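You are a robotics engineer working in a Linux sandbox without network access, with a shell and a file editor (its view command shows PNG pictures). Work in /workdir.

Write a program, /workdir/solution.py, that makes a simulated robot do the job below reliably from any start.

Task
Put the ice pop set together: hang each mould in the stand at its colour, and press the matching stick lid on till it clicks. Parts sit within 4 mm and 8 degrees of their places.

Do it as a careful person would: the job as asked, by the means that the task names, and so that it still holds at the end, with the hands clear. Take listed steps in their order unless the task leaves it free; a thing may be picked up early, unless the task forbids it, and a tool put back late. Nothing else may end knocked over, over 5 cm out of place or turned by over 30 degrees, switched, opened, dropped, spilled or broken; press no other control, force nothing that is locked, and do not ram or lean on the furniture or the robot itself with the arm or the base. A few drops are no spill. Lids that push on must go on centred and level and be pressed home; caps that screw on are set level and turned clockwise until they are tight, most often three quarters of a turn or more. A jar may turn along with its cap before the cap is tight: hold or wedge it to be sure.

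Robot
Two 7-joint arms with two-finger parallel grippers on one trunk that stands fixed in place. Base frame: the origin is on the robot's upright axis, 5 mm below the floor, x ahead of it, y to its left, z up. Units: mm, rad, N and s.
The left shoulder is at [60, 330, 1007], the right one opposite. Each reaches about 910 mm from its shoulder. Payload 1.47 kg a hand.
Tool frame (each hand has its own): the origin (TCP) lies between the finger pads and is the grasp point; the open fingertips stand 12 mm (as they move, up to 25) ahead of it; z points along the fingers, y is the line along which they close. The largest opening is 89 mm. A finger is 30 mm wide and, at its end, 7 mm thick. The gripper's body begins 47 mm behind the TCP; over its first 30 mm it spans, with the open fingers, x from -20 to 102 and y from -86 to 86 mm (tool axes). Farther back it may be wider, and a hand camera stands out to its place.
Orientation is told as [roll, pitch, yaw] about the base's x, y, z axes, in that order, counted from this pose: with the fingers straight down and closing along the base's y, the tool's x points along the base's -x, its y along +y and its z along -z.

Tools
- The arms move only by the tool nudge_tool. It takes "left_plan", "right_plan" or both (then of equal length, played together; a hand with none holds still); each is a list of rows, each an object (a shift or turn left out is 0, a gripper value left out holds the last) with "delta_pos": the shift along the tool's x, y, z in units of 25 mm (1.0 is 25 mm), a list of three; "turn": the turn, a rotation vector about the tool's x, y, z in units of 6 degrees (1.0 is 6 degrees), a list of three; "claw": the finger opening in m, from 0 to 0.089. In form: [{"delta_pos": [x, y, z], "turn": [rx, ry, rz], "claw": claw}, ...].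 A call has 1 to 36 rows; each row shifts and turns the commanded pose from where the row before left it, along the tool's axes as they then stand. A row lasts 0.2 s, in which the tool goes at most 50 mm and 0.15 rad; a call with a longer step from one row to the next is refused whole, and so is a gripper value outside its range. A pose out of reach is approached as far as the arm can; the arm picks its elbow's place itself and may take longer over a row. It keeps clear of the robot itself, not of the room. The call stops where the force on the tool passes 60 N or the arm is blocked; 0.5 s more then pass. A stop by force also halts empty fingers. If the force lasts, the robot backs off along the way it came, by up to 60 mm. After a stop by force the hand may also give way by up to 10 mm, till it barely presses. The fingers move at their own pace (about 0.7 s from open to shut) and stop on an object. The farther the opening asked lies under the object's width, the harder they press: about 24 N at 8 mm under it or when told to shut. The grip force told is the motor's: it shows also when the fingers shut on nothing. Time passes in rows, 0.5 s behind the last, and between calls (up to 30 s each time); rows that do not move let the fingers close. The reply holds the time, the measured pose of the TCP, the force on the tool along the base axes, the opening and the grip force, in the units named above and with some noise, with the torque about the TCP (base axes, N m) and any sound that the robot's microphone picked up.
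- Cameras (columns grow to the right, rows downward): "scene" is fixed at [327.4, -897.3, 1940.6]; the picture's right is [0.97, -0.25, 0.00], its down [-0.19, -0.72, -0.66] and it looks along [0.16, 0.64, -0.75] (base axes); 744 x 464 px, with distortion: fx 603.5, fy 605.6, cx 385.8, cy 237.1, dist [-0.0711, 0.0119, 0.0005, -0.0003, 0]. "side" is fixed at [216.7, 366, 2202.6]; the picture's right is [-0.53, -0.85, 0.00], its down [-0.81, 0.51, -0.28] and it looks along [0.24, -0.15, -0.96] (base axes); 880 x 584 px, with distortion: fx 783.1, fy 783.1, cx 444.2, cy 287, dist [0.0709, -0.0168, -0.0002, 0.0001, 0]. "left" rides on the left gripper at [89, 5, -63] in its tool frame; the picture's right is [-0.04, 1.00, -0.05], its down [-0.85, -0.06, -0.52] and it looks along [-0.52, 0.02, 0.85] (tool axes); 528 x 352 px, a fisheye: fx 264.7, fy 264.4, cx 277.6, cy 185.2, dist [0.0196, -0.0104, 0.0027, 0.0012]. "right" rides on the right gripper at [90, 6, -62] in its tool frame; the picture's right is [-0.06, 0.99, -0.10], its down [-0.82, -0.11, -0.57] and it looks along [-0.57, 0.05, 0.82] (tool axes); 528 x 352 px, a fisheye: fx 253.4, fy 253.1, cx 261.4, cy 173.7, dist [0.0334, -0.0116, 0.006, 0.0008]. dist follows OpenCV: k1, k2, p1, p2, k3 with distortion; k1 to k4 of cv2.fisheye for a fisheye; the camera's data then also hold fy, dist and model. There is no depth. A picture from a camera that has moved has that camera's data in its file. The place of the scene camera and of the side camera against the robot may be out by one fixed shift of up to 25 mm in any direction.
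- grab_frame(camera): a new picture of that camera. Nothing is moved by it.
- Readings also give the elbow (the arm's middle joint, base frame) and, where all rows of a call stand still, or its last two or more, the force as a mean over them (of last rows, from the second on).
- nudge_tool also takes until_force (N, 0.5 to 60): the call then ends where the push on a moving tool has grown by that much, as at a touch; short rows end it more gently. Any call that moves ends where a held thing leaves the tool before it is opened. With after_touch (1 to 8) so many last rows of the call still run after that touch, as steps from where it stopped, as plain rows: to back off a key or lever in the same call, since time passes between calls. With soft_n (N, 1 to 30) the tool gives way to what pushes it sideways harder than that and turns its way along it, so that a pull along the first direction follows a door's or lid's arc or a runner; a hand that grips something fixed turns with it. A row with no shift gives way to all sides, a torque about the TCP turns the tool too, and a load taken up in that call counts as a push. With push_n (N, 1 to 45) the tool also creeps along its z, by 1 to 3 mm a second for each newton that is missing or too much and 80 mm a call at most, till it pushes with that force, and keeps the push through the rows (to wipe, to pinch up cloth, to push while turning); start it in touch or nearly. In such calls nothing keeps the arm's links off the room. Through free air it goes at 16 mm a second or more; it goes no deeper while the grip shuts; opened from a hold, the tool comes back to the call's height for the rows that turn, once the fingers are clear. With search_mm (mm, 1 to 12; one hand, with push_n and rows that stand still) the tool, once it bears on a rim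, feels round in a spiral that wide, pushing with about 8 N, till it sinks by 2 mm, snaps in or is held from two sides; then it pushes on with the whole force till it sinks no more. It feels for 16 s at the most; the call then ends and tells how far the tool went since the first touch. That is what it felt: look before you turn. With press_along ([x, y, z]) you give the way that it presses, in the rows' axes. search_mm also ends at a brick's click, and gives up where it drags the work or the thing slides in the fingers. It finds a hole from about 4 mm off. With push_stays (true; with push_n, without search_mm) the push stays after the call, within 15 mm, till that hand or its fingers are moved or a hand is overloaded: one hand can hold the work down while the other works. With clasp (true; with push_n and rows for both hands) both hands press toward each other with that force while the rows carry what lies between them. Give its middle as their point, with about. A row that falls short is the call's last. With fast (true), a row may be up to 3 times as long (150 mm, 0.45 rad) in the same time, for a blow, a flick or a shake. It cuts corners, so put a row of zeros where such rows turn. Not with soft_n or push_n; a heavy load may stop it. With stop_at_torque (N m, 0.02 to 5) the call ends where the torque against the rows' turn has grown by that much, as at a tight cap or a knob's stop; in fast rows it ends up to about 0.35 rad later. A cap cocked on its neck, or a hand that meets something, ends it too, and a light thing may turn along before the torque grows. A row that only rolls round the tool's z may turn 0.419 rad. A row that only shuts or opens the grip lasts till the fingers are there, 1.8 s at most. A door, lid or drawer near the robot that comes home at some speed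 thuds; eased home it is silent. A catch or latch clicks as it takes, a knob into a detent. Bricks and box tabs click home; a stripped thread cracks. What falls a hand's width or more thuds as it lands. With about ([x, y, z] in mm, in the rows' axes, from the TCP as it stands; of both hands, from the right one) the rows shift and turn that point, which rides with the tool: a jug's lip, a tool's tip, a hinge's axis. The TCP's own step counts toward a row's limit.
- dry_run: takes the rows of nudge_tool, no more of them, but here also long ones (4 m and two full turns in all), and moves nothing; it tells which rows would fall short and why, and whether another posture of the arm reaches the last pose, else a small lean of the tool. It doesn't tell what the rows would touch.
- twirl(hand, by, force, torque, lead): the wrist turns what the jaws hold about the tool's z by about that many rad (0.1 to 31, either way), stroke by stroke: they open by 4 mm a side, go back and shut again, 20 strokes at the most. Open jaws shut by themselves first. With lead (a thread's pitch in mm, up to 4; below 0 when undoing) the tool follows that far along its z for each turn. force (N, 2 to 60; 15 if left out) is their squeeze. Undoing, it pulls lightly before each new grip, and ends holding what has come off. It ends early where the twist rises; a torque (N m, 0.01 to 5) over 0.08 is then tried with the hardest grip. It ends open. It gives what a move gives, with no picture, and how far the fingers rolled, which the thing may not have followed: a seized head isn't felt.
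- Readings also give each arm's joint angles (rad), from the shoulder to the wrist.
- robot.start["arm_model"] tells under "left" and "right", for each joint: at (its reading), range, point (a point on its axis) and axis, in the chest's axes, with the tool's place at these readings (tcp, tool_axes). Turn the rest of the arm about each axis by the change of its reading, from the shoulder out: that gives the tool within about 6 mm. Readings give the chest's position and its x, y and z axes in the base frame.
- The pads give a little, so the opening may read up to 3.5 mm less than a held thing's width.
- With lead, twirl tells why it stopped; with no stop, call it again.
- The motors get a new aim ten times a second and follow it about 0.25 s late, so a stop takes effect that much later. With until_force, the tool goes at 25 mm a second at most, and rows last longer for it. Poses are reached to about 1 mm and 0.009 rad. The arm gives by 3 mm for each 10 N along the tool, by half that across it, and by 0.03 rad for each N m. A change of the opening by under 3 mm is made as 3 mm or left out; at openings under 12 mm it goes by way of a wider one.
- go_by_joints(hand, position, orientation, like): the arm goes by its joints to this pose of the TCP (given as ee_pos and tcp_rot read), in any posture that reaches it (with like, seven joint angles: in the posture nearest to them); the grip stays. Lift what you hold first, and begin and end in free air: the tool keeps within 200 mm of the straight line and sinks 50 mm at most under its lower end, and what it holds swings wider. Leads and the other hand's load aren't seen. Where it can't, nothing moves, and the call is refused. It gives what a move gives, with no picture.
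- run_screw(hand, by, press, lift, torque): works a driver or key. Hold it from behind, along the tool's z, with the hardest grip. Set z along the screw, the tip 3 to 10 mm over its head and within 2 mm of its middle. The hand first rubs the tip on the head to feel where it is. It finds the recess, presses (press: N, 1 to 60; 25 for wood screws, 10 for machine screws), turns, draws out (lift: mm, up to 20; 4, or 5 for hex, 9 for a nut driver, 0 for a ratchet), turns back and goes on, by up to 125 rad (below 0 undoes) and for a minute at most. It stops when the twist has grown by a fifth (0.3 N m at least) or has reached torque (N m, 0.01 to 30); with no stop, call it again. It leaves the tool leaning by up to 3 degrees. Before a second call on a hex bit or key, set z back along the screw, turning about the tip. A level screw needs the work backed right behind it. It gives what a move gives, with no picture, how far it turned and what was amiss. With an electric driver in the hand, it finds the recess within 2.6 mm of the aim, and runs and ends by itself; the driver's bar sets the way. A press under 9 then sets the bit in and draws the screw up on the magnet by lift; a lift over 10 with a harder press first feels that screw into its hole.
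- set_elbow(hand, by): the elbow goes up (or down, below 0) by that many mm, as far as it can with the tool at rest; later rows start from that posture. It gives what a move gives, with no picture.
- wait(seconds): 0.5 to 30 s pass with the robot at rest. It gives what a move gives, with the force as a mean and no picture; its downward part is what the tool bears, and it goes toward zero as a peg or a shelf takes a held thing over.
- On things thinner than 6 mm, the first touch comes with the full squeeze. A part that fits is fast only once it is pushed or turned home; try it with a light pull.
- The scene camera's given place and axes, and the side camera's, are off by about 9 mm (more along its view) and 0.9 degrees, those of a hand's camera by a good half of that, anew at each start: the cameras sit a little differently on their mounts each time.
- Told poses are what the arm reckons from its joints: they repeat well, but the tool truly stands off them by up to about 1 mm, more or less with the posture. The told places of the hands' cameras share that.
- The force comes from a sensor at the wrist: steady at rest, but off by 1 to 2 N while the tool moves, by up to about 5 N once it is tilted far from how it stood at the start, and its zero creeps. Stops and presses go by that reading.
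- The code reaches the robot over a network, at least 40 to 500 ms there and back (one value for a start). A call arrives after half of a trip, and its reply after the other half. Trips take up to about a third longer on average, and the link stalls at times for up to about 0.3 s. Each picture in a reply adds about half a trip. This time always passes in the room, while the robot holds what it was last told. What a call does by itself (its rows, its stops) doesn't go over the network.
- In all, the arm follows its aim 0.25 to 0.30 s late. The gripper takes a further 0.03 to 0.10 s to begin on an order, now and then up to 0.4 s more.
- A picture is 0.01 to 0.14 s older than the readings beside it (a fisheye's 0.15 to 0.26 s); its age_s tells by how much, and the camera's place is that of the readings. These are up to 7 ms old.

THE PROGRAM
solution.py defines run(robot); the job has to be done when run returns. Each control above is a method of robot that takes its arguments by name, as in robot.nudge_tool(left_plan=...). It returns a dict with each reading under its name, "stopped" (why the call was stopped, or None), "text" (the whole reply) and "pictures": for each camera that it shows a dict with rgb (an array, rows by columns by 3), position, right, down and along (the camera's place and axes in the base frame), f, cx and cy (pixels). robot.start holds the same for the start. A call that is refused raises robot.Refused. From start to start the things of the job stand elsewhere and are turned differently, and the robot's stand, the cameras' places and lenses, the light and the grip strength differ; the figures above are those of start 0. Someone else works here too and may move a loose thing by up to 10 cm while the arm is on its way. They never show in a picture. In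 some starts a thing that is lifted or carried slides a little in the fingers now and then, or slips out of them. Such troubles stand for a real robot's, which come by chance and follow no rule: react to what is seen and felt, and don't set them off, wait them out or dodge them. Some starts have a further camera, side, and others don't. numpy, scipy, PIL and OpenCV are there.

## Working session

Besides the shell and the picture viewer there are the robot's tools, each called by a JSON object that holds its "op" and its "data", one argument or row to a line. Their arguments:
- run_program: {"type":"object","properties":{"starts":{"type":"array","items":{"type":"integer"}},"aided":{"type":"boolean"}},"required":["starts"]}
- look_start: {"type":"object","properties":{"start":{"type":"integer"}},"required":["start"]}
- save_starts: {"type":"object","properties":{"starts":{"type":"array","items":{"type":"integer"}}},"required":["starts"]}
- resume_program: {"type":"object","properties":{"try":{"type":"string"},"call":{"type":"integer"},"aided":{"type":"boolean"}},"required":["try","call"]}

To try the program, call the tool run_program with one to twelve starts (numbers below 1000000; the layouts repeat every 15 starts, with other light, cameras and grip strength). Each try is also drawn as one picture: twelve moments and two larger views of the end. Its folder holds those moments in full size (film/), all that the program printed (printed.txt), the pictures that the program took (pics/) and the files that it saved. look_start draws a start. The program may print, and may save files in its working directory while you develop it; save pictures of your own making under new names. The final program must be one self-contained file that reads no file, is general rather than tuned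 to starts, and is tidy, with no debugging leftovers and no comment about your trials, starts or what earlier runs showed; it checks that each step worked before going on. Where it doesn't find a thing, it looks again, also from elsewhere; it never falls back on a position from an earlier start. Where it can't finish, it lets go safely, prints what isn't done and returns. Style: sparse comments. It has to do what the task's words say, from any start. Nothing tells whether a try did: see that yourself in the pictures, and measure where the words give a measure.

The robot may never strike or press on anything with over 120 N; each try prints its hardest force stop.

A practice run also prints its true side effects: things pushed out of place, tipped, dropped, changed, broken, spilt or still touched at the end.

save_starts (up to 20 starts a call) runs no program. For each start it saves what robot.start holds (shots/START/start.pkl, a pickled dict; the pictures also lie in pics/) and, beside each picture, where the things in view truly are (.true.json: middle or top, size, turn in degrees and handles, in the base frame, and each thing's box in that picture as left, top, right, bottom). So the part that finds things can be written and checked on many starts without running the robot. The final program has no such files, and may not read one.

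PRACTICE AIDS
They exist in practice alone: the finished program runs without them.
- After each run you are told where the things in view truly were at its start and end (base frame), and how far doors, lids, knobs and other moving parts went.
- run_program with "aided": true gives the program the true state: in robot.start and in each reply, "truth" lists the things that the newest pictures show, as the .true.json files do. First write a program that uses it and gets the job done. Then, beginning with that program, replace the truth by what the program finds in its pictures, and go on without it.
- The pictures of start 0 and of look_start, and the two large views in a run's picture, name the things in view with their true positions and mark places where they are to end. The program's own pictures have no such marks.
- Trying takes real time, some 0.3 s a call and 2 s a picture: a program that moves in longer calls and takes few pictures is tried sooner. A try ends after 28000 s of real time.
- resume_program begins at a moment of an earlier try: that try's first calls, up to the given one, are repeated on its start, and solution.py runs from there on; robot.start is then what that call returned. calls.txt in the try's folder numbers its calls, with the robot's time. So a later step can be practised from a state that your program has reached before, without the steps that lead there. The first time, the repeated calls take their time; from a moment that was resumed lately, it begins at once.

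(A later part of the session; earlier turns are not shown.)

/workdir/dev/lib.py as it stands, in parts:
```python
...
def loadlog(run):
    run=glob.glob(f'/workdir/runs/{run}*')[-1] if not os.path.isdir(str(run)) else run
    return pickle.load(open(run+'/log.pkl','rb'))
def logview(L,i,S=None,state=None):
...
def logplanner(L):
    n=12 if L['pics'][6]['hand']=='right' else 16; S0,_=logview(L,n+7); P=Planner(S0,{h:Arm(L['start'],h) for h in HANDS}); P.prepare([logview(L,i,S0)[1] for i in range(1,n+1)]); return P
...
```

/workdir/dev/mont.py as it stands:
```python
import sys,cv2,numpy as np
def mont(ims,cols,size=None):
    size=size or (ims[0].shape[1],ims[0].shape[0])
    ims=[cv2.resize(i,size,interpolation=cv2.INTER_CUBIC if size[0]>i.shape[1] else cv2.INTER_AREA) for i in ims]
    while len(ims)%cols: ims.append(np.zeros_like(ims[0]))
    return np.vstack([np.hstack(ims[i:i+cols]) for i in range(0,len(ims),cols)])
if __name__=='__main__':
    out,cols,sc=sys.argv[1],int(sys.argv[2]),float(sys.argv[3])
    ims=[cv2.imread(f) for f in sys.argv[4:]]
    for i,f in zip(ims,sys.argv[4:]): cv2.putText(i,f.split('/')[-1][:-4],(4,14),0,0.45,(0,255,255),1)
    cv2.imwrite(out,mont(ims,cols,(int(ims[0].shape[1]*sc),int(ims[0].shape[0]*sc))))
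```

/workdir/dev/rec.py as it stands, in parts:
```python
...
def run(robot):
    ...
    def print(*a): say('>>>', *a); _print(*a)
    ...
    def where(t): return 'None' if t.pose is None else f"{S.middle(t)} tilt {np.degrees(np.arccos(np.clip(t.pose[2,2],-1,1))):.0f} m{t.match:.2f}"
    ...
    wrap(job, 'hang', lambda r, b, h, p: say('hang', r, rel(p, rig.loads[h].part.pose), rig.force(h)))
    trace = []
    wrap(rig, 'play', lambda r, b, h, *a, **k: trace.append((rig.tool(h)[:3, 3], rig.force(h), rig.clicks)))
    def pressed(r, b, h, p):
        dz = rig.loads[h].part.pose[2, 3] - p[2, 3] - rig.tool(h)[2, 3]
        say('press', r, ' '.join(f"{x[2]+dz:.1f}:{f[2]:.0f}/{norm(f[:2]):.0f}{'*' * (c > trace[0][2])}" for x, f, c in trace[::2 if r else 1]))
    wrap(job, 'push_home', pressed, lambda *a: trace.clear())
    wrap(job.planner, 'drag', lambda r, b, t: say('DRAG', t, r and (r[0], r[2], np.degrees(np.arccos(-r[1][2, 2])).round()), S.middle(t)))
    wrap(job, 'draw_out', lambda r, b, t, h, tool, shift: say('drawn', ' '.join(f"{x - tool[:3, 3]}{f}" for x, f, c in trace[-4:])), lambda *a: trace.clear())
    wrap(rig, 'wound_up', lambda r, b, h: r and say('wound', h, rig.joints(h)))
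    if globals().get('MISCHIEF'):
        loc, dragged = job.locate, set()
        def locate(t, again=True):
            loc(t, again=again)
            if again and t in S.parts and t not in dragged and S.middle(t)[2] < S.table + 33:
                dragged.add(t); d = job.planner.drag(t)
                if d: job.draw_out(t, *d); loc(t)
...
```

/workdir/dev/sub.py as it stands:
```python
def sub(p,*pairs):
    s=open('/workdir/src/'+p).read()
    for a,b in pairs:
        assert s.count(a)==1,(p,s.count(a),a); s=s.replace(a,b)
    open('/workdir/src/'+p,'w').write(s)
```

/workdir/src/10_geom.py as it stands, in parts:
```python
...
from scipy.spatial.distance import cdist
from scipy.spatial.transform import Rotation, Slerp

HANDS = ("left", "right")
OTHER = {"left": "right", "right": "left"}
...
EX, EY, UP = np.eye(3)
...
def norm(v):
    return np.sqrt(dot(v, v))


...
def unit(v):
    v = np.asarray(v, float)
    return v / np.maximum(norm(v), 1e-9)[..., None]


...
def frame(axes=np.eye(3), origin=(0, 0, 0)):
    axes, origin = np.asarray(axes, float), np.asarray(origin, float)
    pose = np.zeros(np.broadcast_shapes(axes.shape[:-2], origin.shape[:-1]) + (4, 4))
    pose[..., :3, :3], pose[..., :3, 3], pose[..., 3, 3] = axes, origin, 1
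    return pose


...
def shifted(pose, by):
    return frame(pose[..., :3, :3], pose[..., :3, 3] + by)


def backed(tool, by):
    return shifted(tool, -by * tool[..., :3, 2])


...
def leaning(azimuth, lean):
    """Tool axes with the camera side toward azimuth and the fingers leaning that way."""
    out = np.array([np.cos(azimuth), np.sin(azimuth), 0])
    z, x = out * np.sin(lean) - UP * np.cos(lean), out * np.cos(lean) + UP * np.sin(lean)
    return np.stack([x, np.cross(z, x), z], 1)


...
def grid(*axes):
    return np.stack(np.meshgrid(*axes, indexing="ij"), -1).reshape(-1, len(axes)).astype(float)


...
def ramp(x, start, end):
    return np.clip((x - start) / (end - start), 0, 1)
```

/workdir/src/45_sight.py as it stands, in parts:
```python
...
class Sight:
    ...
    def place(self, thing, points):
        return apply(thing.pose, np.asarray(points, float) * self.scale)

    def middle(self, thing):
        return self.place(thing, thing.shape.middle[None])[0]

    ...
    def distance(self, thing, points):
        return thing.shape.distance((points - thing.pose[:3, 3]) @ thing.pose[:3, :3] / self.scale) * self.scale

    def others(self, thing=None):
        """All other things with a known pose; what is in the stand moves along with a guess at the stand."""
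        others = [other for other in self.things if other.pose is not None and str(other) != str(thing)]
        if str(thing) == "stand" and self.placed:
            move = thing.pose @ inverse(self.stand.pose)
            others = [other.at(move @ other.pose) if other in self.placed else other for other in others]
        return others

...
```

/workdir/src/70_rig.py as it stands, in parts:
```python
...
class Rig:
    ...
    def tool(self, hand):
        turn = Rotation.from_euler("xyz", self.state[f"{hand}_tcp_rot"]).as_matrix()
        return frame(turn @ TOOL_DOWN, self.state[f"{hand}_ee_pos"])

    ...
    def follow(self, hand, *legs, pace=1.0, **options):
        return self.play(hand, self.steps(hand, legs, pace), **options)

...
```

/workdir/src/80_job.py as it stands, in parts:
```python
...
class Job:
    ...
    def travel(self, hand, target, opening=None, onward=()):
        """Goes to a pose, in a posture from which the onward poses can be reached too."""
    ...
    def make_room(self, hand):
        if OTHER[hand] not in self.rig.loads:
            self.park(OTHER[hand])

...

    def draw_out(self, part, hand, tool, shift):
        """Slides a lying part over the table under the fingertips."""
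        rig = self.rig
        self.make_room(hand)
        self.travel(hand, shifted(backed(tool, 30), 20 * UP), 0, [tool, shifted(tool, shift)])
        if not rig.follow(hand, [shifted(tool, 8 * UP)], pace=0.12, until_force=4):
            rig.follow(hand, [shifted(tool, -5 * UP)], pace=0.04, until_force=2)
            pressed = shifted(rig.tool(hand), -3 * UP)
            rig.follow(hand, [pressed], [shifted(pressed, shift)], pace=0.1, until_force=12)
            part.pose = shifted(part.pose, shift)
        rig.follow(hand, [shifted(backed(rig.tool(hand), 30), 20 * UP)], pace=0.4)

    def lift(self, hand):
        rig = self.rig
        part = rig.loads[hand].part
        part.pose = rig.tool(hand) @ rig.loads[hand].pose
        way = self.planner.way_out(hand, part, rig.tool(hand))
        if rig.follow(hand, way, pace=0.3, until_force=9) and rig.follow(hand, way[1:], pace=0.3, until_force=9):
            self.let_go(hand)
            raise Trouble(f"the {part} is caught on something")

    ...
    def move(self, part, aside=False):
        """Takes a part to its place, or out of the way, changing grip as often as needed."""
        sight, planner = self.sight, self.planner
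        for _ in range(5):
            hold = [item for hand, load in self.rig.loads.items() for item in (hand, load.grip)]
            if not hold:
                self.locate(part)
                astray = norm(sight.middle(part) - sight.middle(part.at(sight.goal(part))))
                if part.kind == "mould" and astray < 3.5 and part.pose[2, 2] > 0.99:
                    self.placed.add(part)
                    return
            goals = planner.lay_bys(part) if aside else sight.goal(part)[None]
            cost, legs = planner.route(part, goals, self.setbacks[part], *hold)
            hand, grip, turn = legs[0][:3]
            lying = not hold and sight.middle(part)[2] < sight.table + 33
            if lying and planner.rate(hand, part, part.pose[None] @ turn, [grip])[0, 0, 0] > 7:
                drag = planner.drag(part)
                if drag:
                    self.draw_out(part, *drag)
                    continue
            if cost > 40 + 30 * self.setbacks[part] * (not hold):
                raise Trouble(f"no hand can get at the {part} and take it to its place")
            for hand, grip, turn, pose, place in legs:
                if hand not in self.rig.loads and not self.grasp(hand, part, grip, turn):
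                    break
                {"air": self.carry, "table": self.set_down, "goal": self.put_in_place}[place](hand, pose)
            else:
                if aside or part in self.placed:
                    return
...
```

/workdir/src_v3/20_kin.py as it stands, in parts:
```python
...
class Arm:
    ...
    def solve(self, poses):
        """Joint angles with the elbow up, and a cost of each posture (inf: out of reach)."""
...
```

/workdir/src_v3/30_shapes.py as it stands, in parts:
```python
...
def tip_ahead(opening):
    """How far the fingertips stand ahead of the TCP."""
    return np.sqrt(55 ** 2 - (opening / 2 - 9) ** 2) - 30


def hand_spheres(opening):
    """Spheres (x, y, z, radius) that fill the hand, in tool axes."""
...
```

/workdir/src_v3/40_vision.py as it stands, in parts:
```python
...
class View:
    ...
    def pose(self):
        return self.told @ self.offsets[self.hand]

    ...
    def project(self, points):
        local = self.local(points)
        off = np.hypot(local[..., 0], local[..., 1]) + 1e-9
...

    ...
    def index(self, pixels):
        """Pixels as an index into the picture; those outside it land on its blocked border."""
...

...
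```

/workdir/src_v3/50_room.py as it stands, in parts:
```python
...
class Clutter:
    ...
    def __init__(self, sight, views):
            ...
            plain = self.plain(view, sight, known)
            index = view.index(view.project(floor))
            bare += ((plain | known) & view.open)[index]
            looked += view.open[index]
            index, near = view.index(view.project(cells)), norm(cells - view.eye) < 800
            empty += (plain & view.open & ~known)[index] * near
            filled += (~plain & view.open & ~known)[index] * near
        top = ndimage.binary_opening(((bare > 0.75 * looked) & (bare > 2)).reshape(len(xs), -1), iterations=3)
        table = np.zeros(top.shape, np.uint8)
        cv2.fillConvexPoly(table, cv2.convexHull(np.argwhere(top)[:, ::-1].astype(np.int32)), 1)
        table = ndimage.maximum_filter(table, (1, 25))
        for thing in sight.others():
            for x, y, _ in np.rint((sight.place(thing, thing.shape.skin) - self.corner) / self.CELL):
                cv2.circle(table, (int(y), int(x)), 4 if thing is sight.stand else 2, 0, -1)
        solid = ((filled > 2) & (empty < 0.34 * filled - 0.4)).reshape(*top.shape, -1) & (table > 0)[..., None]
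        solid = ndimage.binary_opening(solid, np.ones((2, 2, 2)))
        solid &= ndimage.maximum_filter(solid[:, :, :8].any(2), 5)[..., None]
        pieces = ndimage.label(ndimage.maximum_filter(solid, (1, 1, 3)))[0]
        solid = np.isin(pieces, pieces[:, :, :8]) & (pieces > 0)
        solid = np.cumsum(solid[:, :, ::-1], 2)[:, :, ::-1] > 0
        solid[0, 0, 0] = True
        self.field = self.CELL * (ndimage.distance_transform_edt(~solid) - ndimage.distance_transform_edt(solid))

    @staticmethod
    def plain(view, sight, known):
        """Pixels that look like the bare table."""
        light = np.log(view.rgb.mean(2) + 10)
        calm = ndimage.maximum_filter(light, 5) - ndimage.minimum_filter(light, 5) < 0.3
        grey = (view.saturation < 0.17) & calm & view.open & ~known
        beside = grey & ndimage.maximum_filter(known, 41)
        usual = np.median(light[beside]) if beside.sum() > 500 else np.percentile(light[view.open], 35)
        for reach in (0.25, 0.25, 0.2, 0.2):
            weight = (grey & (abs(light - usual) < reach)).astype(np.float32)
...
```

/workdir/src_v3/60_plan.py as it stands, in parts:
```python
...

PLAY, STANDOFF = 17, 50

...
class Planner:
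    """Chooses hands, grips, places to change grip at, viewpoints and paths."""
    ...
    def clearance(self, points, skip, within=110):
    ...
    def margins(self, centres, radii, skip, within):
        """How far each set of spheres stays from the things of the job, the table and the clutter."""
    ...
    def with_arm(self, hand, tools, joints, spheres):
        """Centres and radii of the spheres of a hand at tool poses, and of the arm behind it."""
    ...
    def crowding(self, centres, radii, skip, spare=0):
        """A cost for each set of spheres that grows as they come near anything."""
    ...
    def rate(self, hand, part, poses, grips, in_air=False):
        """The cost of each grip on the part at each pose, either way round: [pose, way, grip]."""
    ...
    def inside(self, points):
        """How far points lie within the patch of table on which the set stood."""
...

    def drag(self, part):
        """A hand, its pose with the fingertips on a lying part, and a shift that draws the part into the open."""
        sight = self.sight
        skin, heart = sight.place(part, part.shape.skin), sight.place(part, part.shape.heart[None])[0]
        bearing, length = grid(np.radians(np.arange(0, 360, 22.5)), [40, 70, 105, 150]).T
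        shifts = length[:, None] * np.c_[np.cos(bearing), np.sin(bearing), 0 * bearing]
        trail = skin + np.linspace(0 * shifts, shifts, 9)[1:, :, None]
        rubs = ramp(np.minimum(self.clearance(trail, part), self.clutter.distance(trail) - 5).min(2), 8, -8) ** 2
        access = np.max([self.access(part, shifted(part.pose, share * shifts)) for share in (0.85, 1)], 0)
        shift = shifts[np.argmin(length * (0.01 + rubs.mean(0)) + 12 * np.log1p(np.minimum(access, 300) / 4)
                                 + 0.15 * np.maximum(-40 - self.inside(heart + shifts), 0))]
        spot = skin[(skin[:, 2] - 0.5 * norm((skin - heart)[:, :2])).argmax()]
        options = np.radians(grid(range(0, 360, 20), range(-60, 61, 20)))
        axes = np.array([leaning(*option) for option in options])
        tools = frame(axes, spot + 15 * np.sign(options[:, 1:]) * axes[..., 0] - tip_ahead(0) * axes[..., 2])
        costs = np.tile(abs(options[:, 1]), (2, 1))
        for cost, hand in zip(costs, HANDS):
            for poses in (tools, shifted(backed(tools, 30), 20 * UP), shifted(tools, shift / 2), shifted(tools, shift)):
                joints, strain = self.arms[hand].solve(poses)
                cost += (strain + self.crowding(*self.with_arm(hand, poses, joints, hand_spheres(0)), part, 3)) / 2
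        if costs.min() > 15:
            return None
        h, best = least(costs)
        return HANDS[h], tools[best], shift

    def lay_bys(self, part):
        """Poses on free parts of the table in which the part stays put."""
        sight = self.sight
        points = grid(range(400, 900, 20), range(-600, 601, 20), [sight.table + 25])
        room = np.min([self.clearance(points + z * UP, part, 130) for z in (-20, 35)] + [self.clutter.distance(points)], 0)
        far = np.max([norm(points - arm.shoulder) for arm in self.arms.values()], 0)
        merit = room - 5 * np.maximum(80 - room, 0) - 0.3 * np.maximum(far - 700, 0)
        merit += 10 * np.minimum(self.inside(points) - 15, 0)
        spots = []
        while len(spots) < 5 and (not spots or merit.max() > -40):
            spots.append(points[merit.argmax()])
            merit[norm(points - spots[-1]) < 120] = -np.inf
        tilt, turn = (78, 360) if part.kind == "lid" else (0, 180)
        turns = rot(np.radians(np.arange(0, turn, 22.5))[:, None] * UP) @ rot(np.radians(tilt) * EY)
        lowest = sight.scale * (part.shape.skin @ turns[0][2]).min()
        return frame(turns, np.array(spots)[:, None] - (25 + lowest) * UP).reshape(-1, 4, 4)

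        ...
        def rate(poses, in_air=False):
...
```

```bash
cd /workdir && grep -h -B9 -A3 "cannot get to" runs/019_start312/log.txt runs/019_start305/log.txt | cut -c1-150; grep -h -A2 "wound" runs/019*/log.txt | cut -c1-70 | head -30; grep "confirm stand\|locate stand\|  stand" runs/019_start305/log.txt | sed 's/err.*//' | awk 'NR<30' | cut -c1-90 | grep -v "True.*\[ *-\?0\.[0-9]* *-\?0\." 
```

```text
[120 p31 t195] swing left
[120 p31 t195] tight path left [19.2 96.5 -7.2] [80.  19.2]
[121 p31 t195] cannot follow left [ 0.4  0.3 -0.3  1.3 -0.3  1.3  0.9]
[122 p31 t195] cannot follow left [ 0.4  0.3 -0.3  1.3 -0.3  1.3  0.9]
[124 p31 t197] tight path left [19.2 96.5 -7.2] [80.  19.2]
[125 p31 t197] cannot follow left [ 0.4  0.3 -0.3  1.3 -0.3  1.3  0.9]
[128 p31 t201] swing left
[128 p31 t201] tight path left [19.2 96.5 -7.2] [80.  19.2]
[129 p31 t201] cannot follow left [ 0.1  0.5 -0.1  0.8  0.1  1.8  0. ]
[129 p31 t201] >>> Setback: the left hand cannot get to where it is needed.
[129 p31 t201] ROUTE orange mould 8.0 [('left', 'E30', 'table')]
[132 p32 t206] inspect 1 True SLID [(0.8, 154)] [-4.6 -0.  -0.5 -0.   2.6 -0. ] err[-0.4 -0.8  0.1  0.1 -0.7]
[142 p34 t219] locate orange mould [559.5 318.6 780.4] tilt 0 m0.92 err[-0.5 -1.4  1.4 -0.4  0. ]
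--
[159 p41 t266] closed 50.8 [ 0.5 -0.4 -0.1]
[161 p42 t269] inspect 1 True  [(0.79, 154)] [-0.   0.3 -0.   0.   0.  -0.2] err[-0.3  1.  -0.1 -0.1  0. ]
[162 p42 t269] cannot follow left [-0.2  0.4  0.2  1.8  0.6  0.8 -1.5]
[165 p42 t273] swing left
[166 p42 t273] cannot follow left [-0.3  0.4  0.3  1.1  0.4  1.4 -1.1]
[169 p42 t278] swing left
[170 p42 t278] cannot follow left [ 0.7  0.7  0.   0.7 -0.   1.5  0. ]
[173 p42 t283] swing left
[174 p42 t283] cannot follow left [0.1 0.5 0.  0.8 0.  1.9 0.1]
[174 p42 t283] >>> Setback: the left hand cannot get to where it is needed.
[174 p42 t283] ROUTE pink mould 5.8 [('left', 'E30', 'table')]
[177 p43 t288] inspect 1 True  [(0.75, 154)] [-0.2  0.4 -0.  -0.  -0.   0.1] err[-0.3  0.7  0.7 -0.5  0.2]
[187 p45 t302] FIND purple mould None 
[226 p55 t371] wound right [ 2.8  0.5 -2.4  2.8 -0.1 -0.2 -1.2]
[226 p55 t371] wound right [ 2.8  0.5 -2.4  2.8 -0.1 -0.2 -1.2]
[229 p55 t377] swing right
[238 p58 t388] FIND orange mould [ 698.2 -260.7  764.1] tilt 84 m0.77 
--
[589 p153 t1015] wound left [ 2.9 -0.8 -2.1  0.9 -0.5  1.3 -0.8]
[589 p153 t1015] wound left [ 2.9 -0.8 -2.1  0.9 -0.5  1.3 -0.8]
[592 p153 t1020] swing left
[636 p167 t1070] FIND orange mould [ 639.4 -245.3  766.5] tilt 84 m0.8
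--
[844 p227 t1393] wound right [-2.4 -0.8  2.3  1.2  0.4  1.5  0.4]
[844 p227 t1393] wound right [-2.4 -0.8  2.3  1.2  0.4  1.5  0.4]
[847 p227 t1399] swing right
[850 p228 t1402] FIND orange mould [ 639.3 -245.9  763.4] tilt 87 m0.5
--
[1015 p273 t1682] wound right [ 2.6 -0.7 -2.   1.7 -0.8  1.2  1.8]
[1015 p273 t1682] wound right [ 2.6 -0.7 -2.   1.7 -0.8  1.2  1.8]
[1018 p273 t1689] swing right
[1024 p275 t1697] locate orange mould [ 638.8 -246.2  764.4] tilt 85 m
--
[1268 p345 t2075] wound right [ 2.3  0.7 -1.7  2.2  0.   0.7 -1. ]
[1268 p345 t2075] wound right [ 2.3  0.7 -1.7  2.2  0.   0.7 -1. ]
[1271 p345 t2080] swing right
[1280 p348 t2091] FIND orange mould [ 636.7 -245.9  776.6] tilt 119 m0
--
[1334 p364 t2162] wound right [ 2.5 -0.9 -1.8  1.7 -1.1  1.4  1.9]
[1334 p364 t2162] wound right [ 2.5 -0.9 -1.8  1.7 -1.1  1.4  1.9]
[1337 p364 t2168] swing right
[1346 p367 t2181] FIND orange mould [ 638.4 -246.4  765.2] tilt 88 m0.
--
[76 p22 t134]      stand [ 737.4 -192.5  787.5] tilt 0 m0.97 
[431 p107 t765] locate stand [ 737.2 -193.3  787.5] tilt 0 m0.92 
[827 p222 t1364] locate stand [ 736.9 -193.3  787.5] tilt 0 m0.92 
[1036 p277 t1723] locate stand [ 736.6 -192.7  787.1] tilt 0 m0.92 
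[1394 p379 t2270] locate stand [ 736.7 -193.   787.3] tilt 0 m0.92 
[1732 p461 t2897] confirm stand False 0.2 [ 0.  0.  0. -0.  0.  0.] 
[1766 p467 t2946] locate stand [ 757.5 -174.8  787.2] tilt 0 m0.89 
[1793 p475 t2986] locate stand [ 757.8 -175.4  787.3] tilt 0 m0.89 
[1820 p483 t3026] locate stand [ 757.6 -174.9  786.6] tilt 0 m0.89 
[1847 p491 t3066] locate stand [ 757.5 -175.4  786.8] tilt 0 m0.90 
[1874 p499 t3106] locate stand [ 758.  -175.1  787.1] tilt 0 m0.89 
```

```bash
cd /workdir && awk -F'[[ ]' '$2>=1697 && $2<=1750' runs/019_start305/log.txt | cut -c1-175; python3 - <<'EOF'
import pickle,numpy as np
np.set_printoptions(precision=1,suppress=True,linewidth=200)
L=pickle.load(open('/workdir/runs/019_start305/log.pkl','rb'))
for i,p in enumerate(L['pics']):
    if 1690<p['call']<1735: print(i+1,p['call'],p['truth']['mould stand']['centre'],p['truth']['mould stand']['yaw'],end=' | ')
print()
for n,m in L['moves']:
    if 1700<n<1712: print(n,[(m[h][0][:3,3],m[h][2]) for h in ('left',)])
EOF
```

```text
[1697 p452 t2828] locate pink lid [ 668.6 -174.2  765. ] tilt 79 m0.80 err[-0.4 -0.2 -0.  -0.4 -0.9]
[1697 p452 t2828] DRAG pink lid None [ 668.6 -174.2  765. ]
[1697 p452 t2828] ROUTE pink lid 7.5 [('right', 'E-70', 'table')]
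[1700 p453 t2838] confirm pink lid True 0.94 [-0.1 -0.2 -0.6 -0.8  0.1  0.1] err[-0.1  0.3 -0.1  0.4 -0.9]
[1703 p453 t2843] closed 21.1 [-1.4 -0.3  0. ]
[1705 p454 t2849] inspect 1 True  [(0.81, 108)] [ 0.1  0.1 -0.1 -0.   0.  -0. ] err[-0.3  0.2 -0.5  2.9 -0.3]
[1708 p455 t2854] inspect 1 True  [(0.8, 108)] [ 0.   0.1  0.1 -0.1  0.  -0. ] err[-0.4  0.1 -0.1  5.3 -0.7]
[1718 p457 t2870] FIND stand [ 793.5 -218.   787.3] tilt 0 m0.21 err[ 32.5 -44.    0.3   2.4   0. ]
[1718 p457 t2870] locate pink lid [563.2  -4.3 765. ] tilt 77 m0.90 err[-0.8 -0.3 -0.  -0.3 -0.9]
[1718 p457 t2870] ROUTE pink lid 1.7 [('right', 'E-30', 'goal')]
[1721 p458 t2877] confirm pink lid True 0.93 [ 0.1  0.2  0.3  0.  -0.  -0. ] err[-1.1 -0.1 -0.  -0.4 -0.9]
[1724 p458 t2882] closed 21.1 [-0.7 -0.9 -1. ]
[1726 p459 t2885] inspect 1 True  [(0.75, 128)] [ 0.  0. -0.  0.  0. -0.] err[-0.4 -0.5  0.6 -1.4 -0.9]
[1732 p461 t2897] inspect 2 True  [(0.72, 282), (0.76, 128)] [ 0.  -0.1 -0.1  0.1  0.2 -0.1] err[-0.6  0.3 -0.2  0.1 -0.5]
[1732 p461 t2897] confirm stand False 0.2 [ 0.  0.  0. -0.  0.  0.] err[-23.8 -19.7   0.1   9.    0. ]
[1732 p461 t2897] FIND stand [ 760.6 -173.2  787.3] tilt 0 m0.85 err[-0.4  0.8  0.3 -0.   0. ]
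[1732 p461 t2897] confirm stand True 0.94 [ 0.  0.  0. -0.  0.  0.] err[-0.4  0.8  0.3 -0.   0. ]
[1740 p463 t2909] inspect 2 True  [(0.72, 370), (0.78, 129)] [ 0.3  0.2 -0.1  0.1  0.  -0.1] err[-0.  -0.2  0.2 -0.3  0.2]
[1740 p463 t2909] confirm stand True 0.95 [-0.4 -0.2 -0.   0.  -0.  -0.2] err[-0.1  0.6  0.2 -0.2  0. ]
[1744 p465 t2914] inspect 2 True  [(0.38, 401), (0.69, 129)] [-0.2 -0.3 -0.5 -0.   0.1 -0. ] err[ 0.3 -0.2 -0.2 -0.1 -0.5]
[1744 p465 t2914] confirm stand True 0.93 [-0.1  0.1  0.  -0.   0.   0. ] err[-0.1  0.4  0.3 -0.2  0. ]
451 1694 [738.0, -195.0, 787.0] 129.0 | 452 1697 [738.0, -195.0, 787.0] 129.0 | 453 1700 [738.0, -195.0, 787.0] 129.0 | 454 1705 [761.0, -174.0, 787.0] 121.0 | 455 1708 [761.0, -174.0, 787.0] 121.0 | 456 1715 [761.0, -174.0, 787.0] 121.0 | 457 1718 [761.0, -174.0, 787.0] 121.0 | 458 1721 [761.0, -174.0, 787.0] 121.0 | 459 1726 [761.0, -174.0, 787.0] 121.0 | 460 1731 [761.0, -174.0, 787.0] 121.0 | 461 1732 [761.0, -174.0, 787.0] 121.0 | 
1701 [(array([ 420.6,  570. , 1140.6]), array([0.6, 0.3, 0.9]))]
1702 [(array([ 420.6,  570. , 1140.6]), array([0.6, 0.2, 0.8]))]
1703 [(array([ 420.7,  570. , 1140.6]), array([0.7, 0.2, 0.8]))]
1704 [(array([ 420.6,  570. , 1140.6]), array([0.3, 0. , 0.9]))]
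1707 [(array([ 420.6,  570. , 1140.6]), array([0.7, 0.2, 0.8]))]
1709 [(array([ 420.6,  570. , 1140.6]), array([0.3, 0.2, 1. ]))]
1710 [(array([ 420.7,  570. , 1140.6]), array([0.5, 0.3, 0.7]))]
1711 [(array([ 420.7,  570. , 1140.6]), array([0.3, 0.4, 0.7]))]
```

```bash
cd /workdir/dev && python3 - <<'EOF'
import re
from sub import sub
p='../src/60_plan.py'; s=open(p).read()
a=s.index("    def drag(self, part):"); b=s.index("    def lay_bys(self, part):")
s=s[:a]+'''    def ways_clear(self, part):
        """The likeliest shifts over the table that bring a lying part into the open, with their costs."""
        sight = self.sight
        bearing, length = grid(np.radians(np.arange(0, 360, 15)), [40, 70, 105, 150]).T
        shifts = length[:, None] * np.c_[np.cos(bearing), np.sin(bearing), 0 * bearing]
        trail = sight.place(part, part.shape.skin) + np.linspace(0 * shifts, shifts, 9)[1:, :, None]
        rubs = ramp(np.minimum(self.clearance(trail, part), self.clutter.distance(trail) - 5).min(2), 8, -8) ** 2
        access = np.max([self.access(part, shifted(part.pose, share * shifts)) for share in (0.85, 1)], 0)
        costs = (length * (0.01 + rubs.mean(0)) + 12 * np.log1p(np.minimum(access, 300) / 4)
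                 + 0.15 * np.maximum(-40 - self.inside(sight.middle(part) + shifts), 0)
                 + 3 * sight.random.random(len(shifts)))
        best = np.argsort(costs)
        best = best[np.sort(np.unique(bearing[best], return_index=True)[1])[:8]]
        return zip(shifts[best], costs[best])

    def shove(self, part):
        """A hand, its pose with the fingertips beside a lying part, and a shift that pushes the part into the open."""
        sight, spheres, options = self.sight, hand_spheres(PUSHER), []
        heart = sight.place(part, part.shape.heart[None])[0]
        skin = sight.place(part, part.shape.skin) - heart
        turn, lean, back, aside = grid(np.radians([0, 90, 180, 270]), np.linspace(-1, 1, 7), [21, 32], [-9, 0, 9]).T
        for shift, cost in self.ways_clear(part):
            ahead, across = unit(shift), unit(np.cross(UP, shift))
            rear = (skin[abs(skin @ across) < 20] @ ahead).min()
            tips = heart + np.outer(rear - back, ahead) + np.outer(aside, across)
            tips[:, 2] = sight.table + 8 + 15 * abs(np.sin(lean))
            axes = np.array([leaning(*angles) for angles in zip(np.arctan2(shift[1], shift[0]) + turn, lean)])
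            tools, strokes = backed(frame(axes, tips), tip_ahead(PUSHER)), shift + np.outer(back - 15, ahead)
            for hand in HANDS:
                effort = abs(lean) + abs(aside) / 9
                for poses, skip in ((shifted(backed(tools, 20), 35 * UP), None), (tools, None),
                                    (shifted(tools, strokes / 2), part), (shifted(tools, strokes), part)):
                    joints, strain = self.arms[hand].solve(poses)
                    effort += (strain + self.crowding(*self.with_arm(hand, poses, joints, spheres), skip)) / 2
                best = effort.argmin()
                if effort[best] < 10:
                    options.append((cost + effort[best], (hand, tools[best], strokes[best])))
        return min(options + [(60, None)], key=lambda option: option[0])[1]

'''+s[b:]
s=s.replace("PLAY, STANDOFF = 17, 50","PLAY, STANDOFF, PUSHER = 17, 50, 14")
open(p,'w').write(s)
p='../src/80_job.py'; s=open(p).read()
a=s.index("    def draw_out("); b=s.index("    def lift(self, hand):")
s=s[:a]+'''    def push_clear(self, part, hand, tool, shift):
        """Slides a lying part over the table with the fingertips."""
        rig = self.rig
        self.make_room(hand)
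        self.travel(hand, shifted(backed(tool, 20), 35 * UP), PUSHER, [tool, shifted(tool, shift)])
        if not rig.follow(hand, [tool], pace=0.12, until_force=4):
            rig.follow(hand, [shifted(tool, shift)], pace=0.12, until_force=4)
            part.pose = shifted(part.pose, 0.8 * (rig.tool(hand) - tool)[:3, 3])
        rig.follow(hand, [shifted(backed(rig.tool(hand), 20), 35 * UP - 5 * unit(shift))], pace=0.4)

'''+s[b:]
open(p,'w').write(s)
sub('80_job.py',("""        for _ in range(5):
            hold = [item""","""        for attempt in range(5):
            hold = [item"""),
("""            if lying and planner.rate(hand, part, part.pose[None] @ turn, [grip])[0, 0, 0] > 7:
                drag = planner.drag(part)
                if drag:
                    self.draw_out(part, *drag)
                    continue
""","""            if lying and attempt < 3 and planner.rate(hand, part, part.pose[None] @ turn, [grip])[0, 0, 0] > 7:
                shove = planner.shove(part)
                if shove:
                    self.push_clear(part, *shove)
                    continue
"""))
s=open('rec.py').read().replace("'drag'","'shove'").replace("planner.drag","planner.shove").replace("draw_out","push_clear").replace("trace[-4:]","trace[:2]")
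open('rec.py','w').write(s)
EOF
cat > t_shove.py <<'EOF'
exec(open('/workdir/dev/lib.py').read())
import re
for run in sys.argv[1:]:
    L=loadlog(run); P=logplanner(L); seen=[]
    for l in open(glob.glob(f'/workdir/runs/{run}*')[-1]+'/log.txt'):
        m=re.match(r'\[(\d+) p(\d+) t\d+\] DRAG (\w+ \w+) .*\[([^\[]*)\]$',l.strip())
        if not m: continue
        c=np.array(m[4].split(),float)
        if any(norm(c-x)<10 for x in seen): continue
        seen.append(c); S,_=logview(L,int(m[2])); t=next(t for t in S.things if str(t)==m[3]); S2,_=logview(L,int(m[2])+1)
        t.pose=next(t for t in S2.things if str(t)==m[3]).pose; t.pose=shifted(t.pose,c-S.middle(t)); P.sight=S
        t0=time.time(); r=P.shove(t); a=P.access(t,t.pose[None])[0]
        print(run[9:],m[1],m[3],c,'access',round(a,1),r and (r[0],r[2].round(),np.degrees(np.arccos(-r[1][2,2])).round(),P.access(t,shifted(t.pose,r[2]-6*unit(r[2]))[None])[0].round(1)),round(time.time()-t0,1))
EOF
export OMP_NUM_THREADS=1; python3 t_shove.py 019_start305 019_start321 019_start314 | sed 's/np.float64//g; s/array//g; s/  */ /g'
```

```text
305 287 orange mould [ 698. -260.5 764.4] access 42.6 ('right', ([ 33., -33., 0.]), (0.0), (38.0)) 1.8
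305 299 orange mould [ 663.3 -246.6 765.2] access 35.4 ('right', ([ 44., -12., 0.]), (0.0), (47.5)) 2.5
305 314 orange mould [ 638. -245.8 764.5] access 14.3 ('right', ([23., 40., 0.]), (19.0), (38.3)) 2.1
305 1565 purple lid [ 545.9 -133.1 765. ] access 0.0 ('left', ([ 55., -15., 0.]), (0.0), (0.0)) 4.2
305 1660 green lid [ 607.8 -305.5 769.5] access 12.9 None 2.6
305 1697 pink lid [ 668.6 -174.2 765. ] access 0.0 ('right', ([ 40., -40., 0.]), (19.0), (0.8)) 3.6
321 139 purple mould [635.9 333.7 744.1] access 1.0 ('left', ([-29., -49., 0.]), (0.0), (0.4)) 1.0
321 312 orange mould [541.4 -23.3 745.8] access 46.9 None 1.8
321 330 orange mould [543.3 119. 744.9] access 8.7 ('left', ([-29., -49., 0.]), (38.0), (11.5)) 1.9
321 902 purple lid [545.6 1.2 744.7] access 17.9 None 4.0
321 943 purple lid [538.2 5.3 750.6] access 17.3 None 3.3
321 1390 purple lid [535.4 -5.6 743.9] access 15.5 None 4.2
314 257 green mould [657. 101.1 755.7] access 0.6 ('right', ([ 55., -15., 0.]), (19.0), (0.1)) 1.6
314 322 purple mould [690.4 187.5 756. ] access 33.6 ('left', ([-23., 84., 0.]), (19.0), (0.1)) 1.3
314 820 orange lid [ 580.8 -148.3 755.2] access 0.4 ('right', ([15., 55., 0.]), (0.0), (0.4)) 2.6
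314 913 purple lid [623.5 47.5 755.3] access 0.0 ('right', ([ 44., -12., 0.]), (0.0), (0.0)) 3.1
314 948 green lid [ 600.6 -240.3 756.1] access 0.0 ('right', ([-28., 49., 0.]), (0.0), (0.3)) 2.0
```

```bash
cd /workdir/dev && export OMP_NUM_THREADS=1 && cat > /tmp/sh.py <<'EOF'
exec(open('/workdir/dev/lib.py').read())
import re,inspect,textwrap
src=open('/workdir/src/60_plan.py').read(); a=src.index("    def shove("); b=src.index("    def lay_bys(")
code=textwrap.dedent(src[a:b]).replace("            if effort[best] < 10:","""            ps=np.array([shifted(backed(tools[best],20),35*UP),tools[best],shifted(tools[best],strokes[best]/2),shifted(tools[best],strokes[best])]); j,st=self.arms[hand].solve(ps); c,r=self.with_arm(hand,ps,j,spheres)
            if hand==H: print(shift[:2].round(),round(cost,1),hand,effort[best].round(1),np.degrees([turn[best],lean[best]]).round(),st.round(1),self.margins(c,r,part,30)[[0,2]].round().tolist())
            if effort[best] < 10:""")
exec(code); Planner.shove=shove
for run,call,H in (('019_start321',312,'left'),('019_start321',902,'right')):
    L=loadlog(run); P=logplanner(L)
    for l in open(glob.glob(f'/workdir/runs/{run}*')[-1]+'/log.txt'):
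        m=re.match(r'\[(\d+) p(\d+) t\d+\] DRAG (\w+ \w+) .*\[([^\[]*)\]$',l.strip())
        if not m or int(m[1])!=call: continue
        c=np.array(m[4].split(),float); S,_=logview(L,int(m[2])); t=next(t for t in S.things if str(t)==m[3]); S2,_=logview(L,int(m[2])+1)
        t.pose=next(t for t in S2.things if str(t)==m[3]).pose; t.pose=shifted(t.pose,c-S.middle(t)); P.sight=S; print(m[2],t,t.pose[:3,2],[str(x) for x in S.placed]); P.shove(t)
EOF
python3 /tmp/sh.py | sed 's/\.0\b//g; s/  */ /g'
```

```text
84 orange mould [-0.1 0.99 0.06] ['pink mould', 'purple mould']
[-18. -68.] 18.7 left 24.2 [270. 0.] [1. 0.9 0.8 0.7] [[3, -0, 9, 16], [-4, -4, -47, -42]]
[ -0. -105.] 18.9 left 18.4 [270. 19.] [0.9 0.9 0.8 1.3] [[14, 2, -2, 3], [-2, -8, -1, -17]]
[-35. 61.] 19.6 left 50 [ 90. -19.] [0.1 0.1 0.1 0.1] [[1, 2, 20, 62], [-52, -76, -91, -61]]
[ 0. 150.] 20.2 left 22.7 [90. 19.] [2.1 1.7 0.8 0.9] [[16, 3, -2, -1], [-1, -27, -1, 2]]
[-28. -28.] 20.2 left 68.2 [270. -38.] [0.5 0.7 0.7 0.7] [[-1, -8, 2, 18], [-63, -77, -72, -61]]
[-20. -35.] 20.8 left 40.4 [90. 19.] [0. 0.1 0.1 0.1] [[2, 2, 12, 23], [-32, -58, -65, -64]]
[-28. 28.] 21.2 left 58 [270. 57.] [0.3 0.4 0.3 0.4] [[1, -6, 12, 28], [-45, -69, -66, -69]]
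[-40. 0.] 21.9 left 45.4 [0. 0.] [0.5 0.5 0.4 0.4] [[-2, -10, 6, 18], [-5, -13, -31, -49]]
246 purple lid [-0.77 0.61 0.18] ['purple mould', 'pink mould', 'pink lid', 'orange mould', 'orange lid']
[-20. -35.] 21.4 right 38.2 [270. 0.] [0.1 0.1 0.1 0.1] [[6, -2, 3, 13], [-14, -47, -56, -58]]
[-20. 35.] 21.9 right 45.3 [270. 38.] [0.4 0.5 0.5 0.5] [[2, 3, 16, 25], [-44, -67, -69, -74]]
[-28. -28.] 22.4 right 44.7 [90. 57.] [0.2 0.3 0.4 0.4] [[8, 6, 20, 37], [-41, -74, -69, -74]]
[-10. -39.] 23.9 right 27.4 [270. 0.] [0.1 0.1 0.1 0.1] [[9, 5, 11, 15], [-8, -41, -50, -54]]
[-18. 68.] 23.9 right 29.1 [90. 0.] [0.9 0.9 0.8 0.7] [[12, 5, 14, 21], [-31, -36, -40, -48]]
[10. 39.] 25.8 right 32.1 [90. 0.] [0.2 0.2 0.2 0.1] [[29, 14, 14, 10], [-24, -58, -49, -48]]
[-35. -20.] 26 right 52.3 [0. 0.] [1.5 1.4 1.3 1.2] [[-2, -10, -2, 13], [7, -18, -32, -44]]
[ -0. -150.] 27 right 25.3 [270. 19.] [1.2 1. 0.8 0.9] [[17, 1, -4, -1], [-3, -9, -8, -10]]
```

```bash
cd /workdir/dev && export OMP_NUM_THREADS=1 && cat t_clut.py | head -30; python3 t_clut.py 019_start321 018_start306 019_start305 018_start317 018_start313 018_start315 2>&1 | tail -8 | cut -c1-200
```

```text
from lib import *
ims=[]
for run in sys.argv[1:]:
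    L=loadlog(run); P=logplanner(L); S=P.sight; C=P.clutter
    H=(C.field<=0).sum(2)*10+15*((C.field<=0).any(2))
    im=cv2.applyColorMap(np.clip(H*255/330,0,255).astype(np.uint8),cv2.COLORMAP_JET)[::-1,::-1]; im=cv2.resize(im,None,fx=2.5,fy=2.5,interpolation=0)
    T={}
    for e in L['pics'][:18]: T.update(e['truth'])
    px=lambda p:(int((860-p[1])/4),int((1180-p[0])/4))
    for n,t in T.items():
        if any(k in n for k in('mould','stick lid','lid rest')): cv2.circle(im,px(t['centre']),2,(255,255,255),-1); continue
        c=np.array(t['centre'],float)
        if not(330<c[0]<1150 and abs(c[1])<850 and c[2]>S.table): continue
        top=2*c[2]-S.table; i,j=np.rint((c[:2]-C.corner[:2])/10).astype(int)
        print(run,n,c,'height',round(top-S.table),'map',H[max(i-3,0):i+4,max(j-3,0):j+4].max(),'dist of top',C.distance(np.array([[*c[:2],top]])))
        cv2.circle(im,px(c),8,(255,255,255),1)
    cv2.putText(im,run,(4,14),0,.5,(255,255,255)); ims.append(im)
    for h in HANDS:
        A=P.arms[h]; q=np.array([m[h][1] for n,m in L['moves']]); tl=np.array([m[h][0] for n,m in L['moves']])
        _,c,r=A.forward(q); _,c2,_=A.forward(A.solve(tl)[0]); d=(C.distance(c)-r); k=d.min(1).argmin()
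        if d.min()<30: print('   ',h,'call',L['moves'][k][0],'real limbs',d[k].round(),'model',(C.distance(c2)-r)[k].round())
cv2.imwrite('/workdir/view/a.png',np.vstack([np.hstack((ims+[0*ims[0]]*2)[i:i+3]) for i in range(0,len(ims),3)]))
018_start313 dish soap bottle [888. 144. 831.] height 190 map 225 dist of top [-18.96]
018_start313 leaflet [1038.  -72.  866.] height 260 map 355 dist of top [-33.06]
018_start313 black scrap pail [ 800. -488.  821.] height 170 map 315 dist of top [-71.7]
018_start315 mate tea box [484. 621. 810.] height 128 map 365 dist of top [-59.9]
018_start315 leaflet [1011.  285.  885.] height 278 map 285 dist of top [19.19]
018_start315 pickled chilli jar [ 785. -324.  805.] height 118 map 175 dist of top [-31.42]
    left call 84 real limbs [306. 227. 181. 103.  62.  11. -32. -16.  20.] model [362. 336. 334. 303. 267. 211. 150. 108.  77.]
    right call 311 real limbs [374. 346. 307. 266. 221. 172. 120.  66.  21.] model [386. 353. 333. 309. 260. 206. 131.  76.  35.]
```

View /workdir/view/a.png

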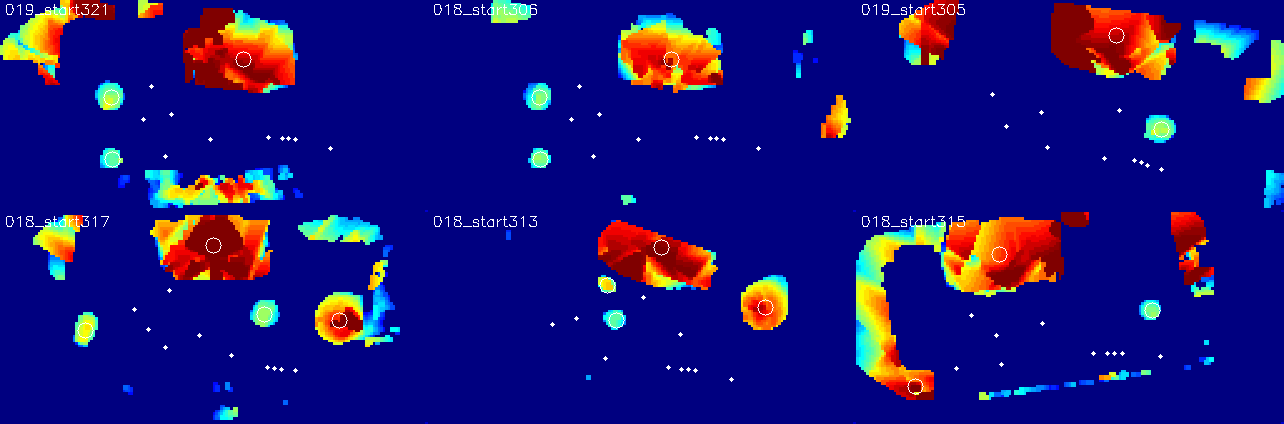

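```bash
cd /workdir && export OMP_NUM_THREADS=1 && cat > /tmp/cl.py <<'EOF'
import pickle,glob,json,cv2,numpy as np
rows=[];n=0
def handle(tag,T):
    global n
    st=[t for k,t in T.items() if any(x in k for x in('mould','stick lid','lid rest'))]
    if len(st)<8 or 'mould stand' not in T: return
    n+=1; z=T['mould stand']['foot_top_z'][0]; p=np.array([t['centre'][:2] for t in st],np.float32)
    hull=cv2.convexHull(np.r_[p,[[330,-250],[330,250]]].astype(np.float32))
    for k,t in T.items():
        if t in st or 'foot_top_z' not in t or t['foot_top_z'][1]<z+10: continue
        d=cv2.pointPolygonTest(hull,tuple(map(float,t['centre'][:2])),True)
        if d>-130 and t['centre'][0]<p[:,0].min()+60: rows.append((round(d),tag,k,t['centre'],t['size'],int(p[:,0].min())))
for r in sorted(glob.glob('runs/01*/log.pkl')):
    L=pickle.load(open(r,'rb')); T={}
    for e in L['pics'][:16]: T.update(e['truth'])
    handle(r[5:-8],T)
for d in glob.glob('shots/*'):
    T={}
    for f in glob.glob(d+'/**/*.true.json',recursive=True):
        J=json.load(open(f)); J=J if isinstance(J,list) else J.get('things',[])
        T.update({t['name']:t for t in J})
    handle(d,T)
print(n)
for r in sorted(rows,reverse=True)[:14]: print(r)
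EOF
python3 /tmp/cl.py
```

```text
58
(26, 'shots/9', 'milk caramel jar', [508.0, -346.0, 800.0], [76.0, 76.0, 120.0], 619)
(26, '017_start309', 'milk caramel jar', [508.0, -346.0, 800.0], [76.0, 76.0, 120.0], 618)
(25, '016_start114', 'milk caramel jar', [508.0, -346.0, 800.0], [76.0, 76.0, 120.0], 619)
(25, '011_start114', 'milk caramel jar', [508.0, -346.0, 800.0], [76.0, 76.0, 120.0], 619)
```

```bash
cd /workdir && export OMP_NUM_THREADS=1 && cat > /tmp/top.py <<'EOF'
exec(open('/workdir/dev/lib.py').read())
src=open('/workdir/src/50_room.py').read().replace("        table = np.zeros(top.shape, np.uint8)","        self.dbg=(bare/(looked+.1)).reshape(len(xs),-1),top,np.median([np.where(v.open,v.rgb.mean(2)/np.percentile(v.rgb.mean(2)[v.open],35),np.nan)[v.index(v.project(floor))] for v in views],0) if 0 else np.nanmean([np.where(v.open,v.rgb.mean(2),np.nan)[v.index(v.project(floor))] for v in views],0).reshape(len(xs),-1)\n        table = np.zeros(top.shape, np.uint8)")
exec(src); ims=[]
for run in sys.argv[1:]:
    C=logplanner(loadlog(run)).clutter; r,top,g=C.dbg
    a=np.dstack([r*255,r*255,np.where(top,255,r*150)]).astype(np.uint8); a[(C.field<=0).any(2),1]=200
    ims+=[cv2.resize(x[::-1,::-1],None,fx=2,fy=2,interpolation=0) for x in (a,np.dstack([np.clip(np.nan_to_num(g)*1.3,0,255)]*3).astype(np.uint8))]
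cv2.imwrite('/workdir/view/a.png',mont(ims,4))
EOF
python3 /tmp/top.py 019_start321 018_start315 017_start309 018_start317 2>&1 | grep -v -i warn | tail -3
```

```text
(no output)
```

View /workdir/view/a.png

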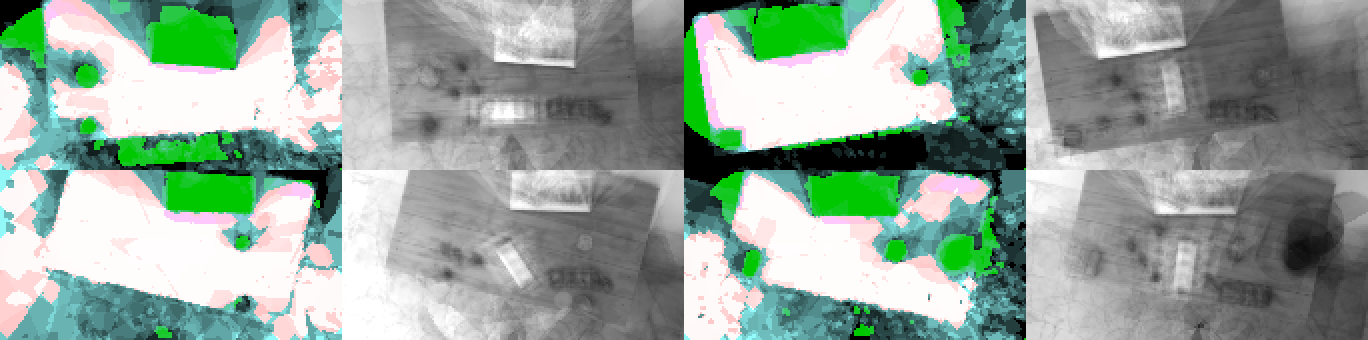

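```bash
cd /workdir/dev && export OMP_NUM_THREADS=1 && python3 - <<'EOF'
from sub import sub
sub('10_geom.py',("from scipy.spatial.transform import Rotation, Slerp\n","from scipy.spatial.transform import Rotation, Slerp\nfrom scipy.stats import siegelslopes\n"))
sub('50_room.py',("""        table = np.zeros(top.shape, np.uint8)
        cv2.fillConvexPoly(table, cv2.convexHull(np.argwhere(top)[:, ::-1].astype(np.int32)), 1)
        table = ndimage.maximum_filter(table, (1, 25))
        for thing in sight.others():
            for x, y, _ in np.rint((sight.place(thing, thing.shape.skin) - self.corner) / self.CELL):
                cv2.circle(table, (int(y), int(x)), 4 if thing is sight.stand else 2, 0, -1)
        solid = ((filled > 2) & (empty < 0.34 * filled - 0.4)).reshape(*top.shape, -1) & (table > 0)[..., None]
        solid = ndimage.binary_opening(solid, np.ones((2, 2, 2)))
""","""        solid = ((filled > 2) & (empty < 0.34 * filled - 0.4)).reshape(*top.shape, -1)
        # a thing whose top looks like the table still hides the patch that it stands on
        hidden = (bare < 0.45 * looked).reshape(top.shape) & ndimage.binary_closing(top, np.ones((1, 25)))
        solid[:, :, :12] |= hidden[..., None]
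        solid = ndimage.binary_opening(solid & self.spare_table(sight, top)[..., None], np.ones((2, 2, 2)))
"""),
("""    @staticmethod
    def plain(""","""    def spare_table(self, sight, top):
        \"\"\"The table's outline, from the cells in which its top was seen, less the places of the set.\"\"\"
        table = np.zeros(top.shape, np.uint8)
        cv2.fillConvexPoly(table, cv2.convexHull(np.argwhere(top)[:, ::-1].astype(np.int32)), 1)
        table = ndimage.maximum_filter(table, (1, 25))
        for thing in sight.others():
            for x, y, _ in np.rint((sight.place(thing, thing.shape.skin) - self.corner) / self.CELL):
                cv2.circle(table, (int(y), int(x)), 4 if thing is sight.stand else 2, 0, -1)
        rows, columns = np.indices(top.shape)
        slope, front = siegelslopes(top.argmax(0)[40:-40], columns[0, 40:-40])
        return (table > 0) & (rows > front + slope * columns)

    @staticmethod
    def plain("""))
EOF
sed -i 's/np.hstack((ims+\[0\*ims\[0\]\]\*2)\[i:i+3\]) for i in range(0,len(ims),3)/np.hstack((ims+[0*ims[0]]*4)[i:i+4]) for i in range(0,len(ims),4)/; s/fx=2.5,fy=2.5/fx=2,fy=2/; s/)\/4),int((1180-p\[0\])\/4))/)\/5),int((1180-p[0])\/5))/' t_clut.py; python3 t_clut.py 019_start321 018_start315 017_start309 018_start317 018_start300 018_start306 018_start312 018_start313 018_start314 019_start305 017_start301 017_start303 017_start304 017_start307 017_start308 017_start310 2>&1 | awk '/real limbs/ || /Error/ || ($NF+0>-8 && $NF !~ /\[-[1-9][0-9]/)' | cut -c1-170
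```

```text
018_start315 leaflet [1011.  285.  885.] height 278 map 285 dist of top [19.19]
    left call 84 real limbs [306. 227. 181. 103.  62.  11. -32. -16.  20.] model [369. 336. 334. 303. 267. 211. 150. 108.  77.]
017_start309 lid [ 808. -356.  849.] height 218 map 155 dist of top [73.18]
    right call 560 real limbs [460. 394. 324. 266. 203. 148.  86.  35.  -9.] model [466. 400. 349. 294. 225. 158.  92.  37. -10.]
018_start300 mate tea box [484. 621. 810.] height 129 map 155 dist of top [16.63]
018_start306 leaflet [ 943. -115.  857.] height 251 map 325 dist of top [-7.41]
    left call 87 real limbs [387. 334. 308. 239. 196. 147.  73.  15. -20.] model [412. 382. 387. 325. 269. 195. 112.  60.  28.]
017_start301 leaflet [1041.  276.  874.] height 249 map 285 dist of top [24.55]
017_start310 milk caramel jar [ 515. -569.  792.] height 119 map 115 dist of top [23.9]
    right call 314 real limbs [312. 212. 114.  80.  47.  29.  32.  12.   7.] model [321. 225. 137. 121.  87.  63.  52.  28.  17.]
```

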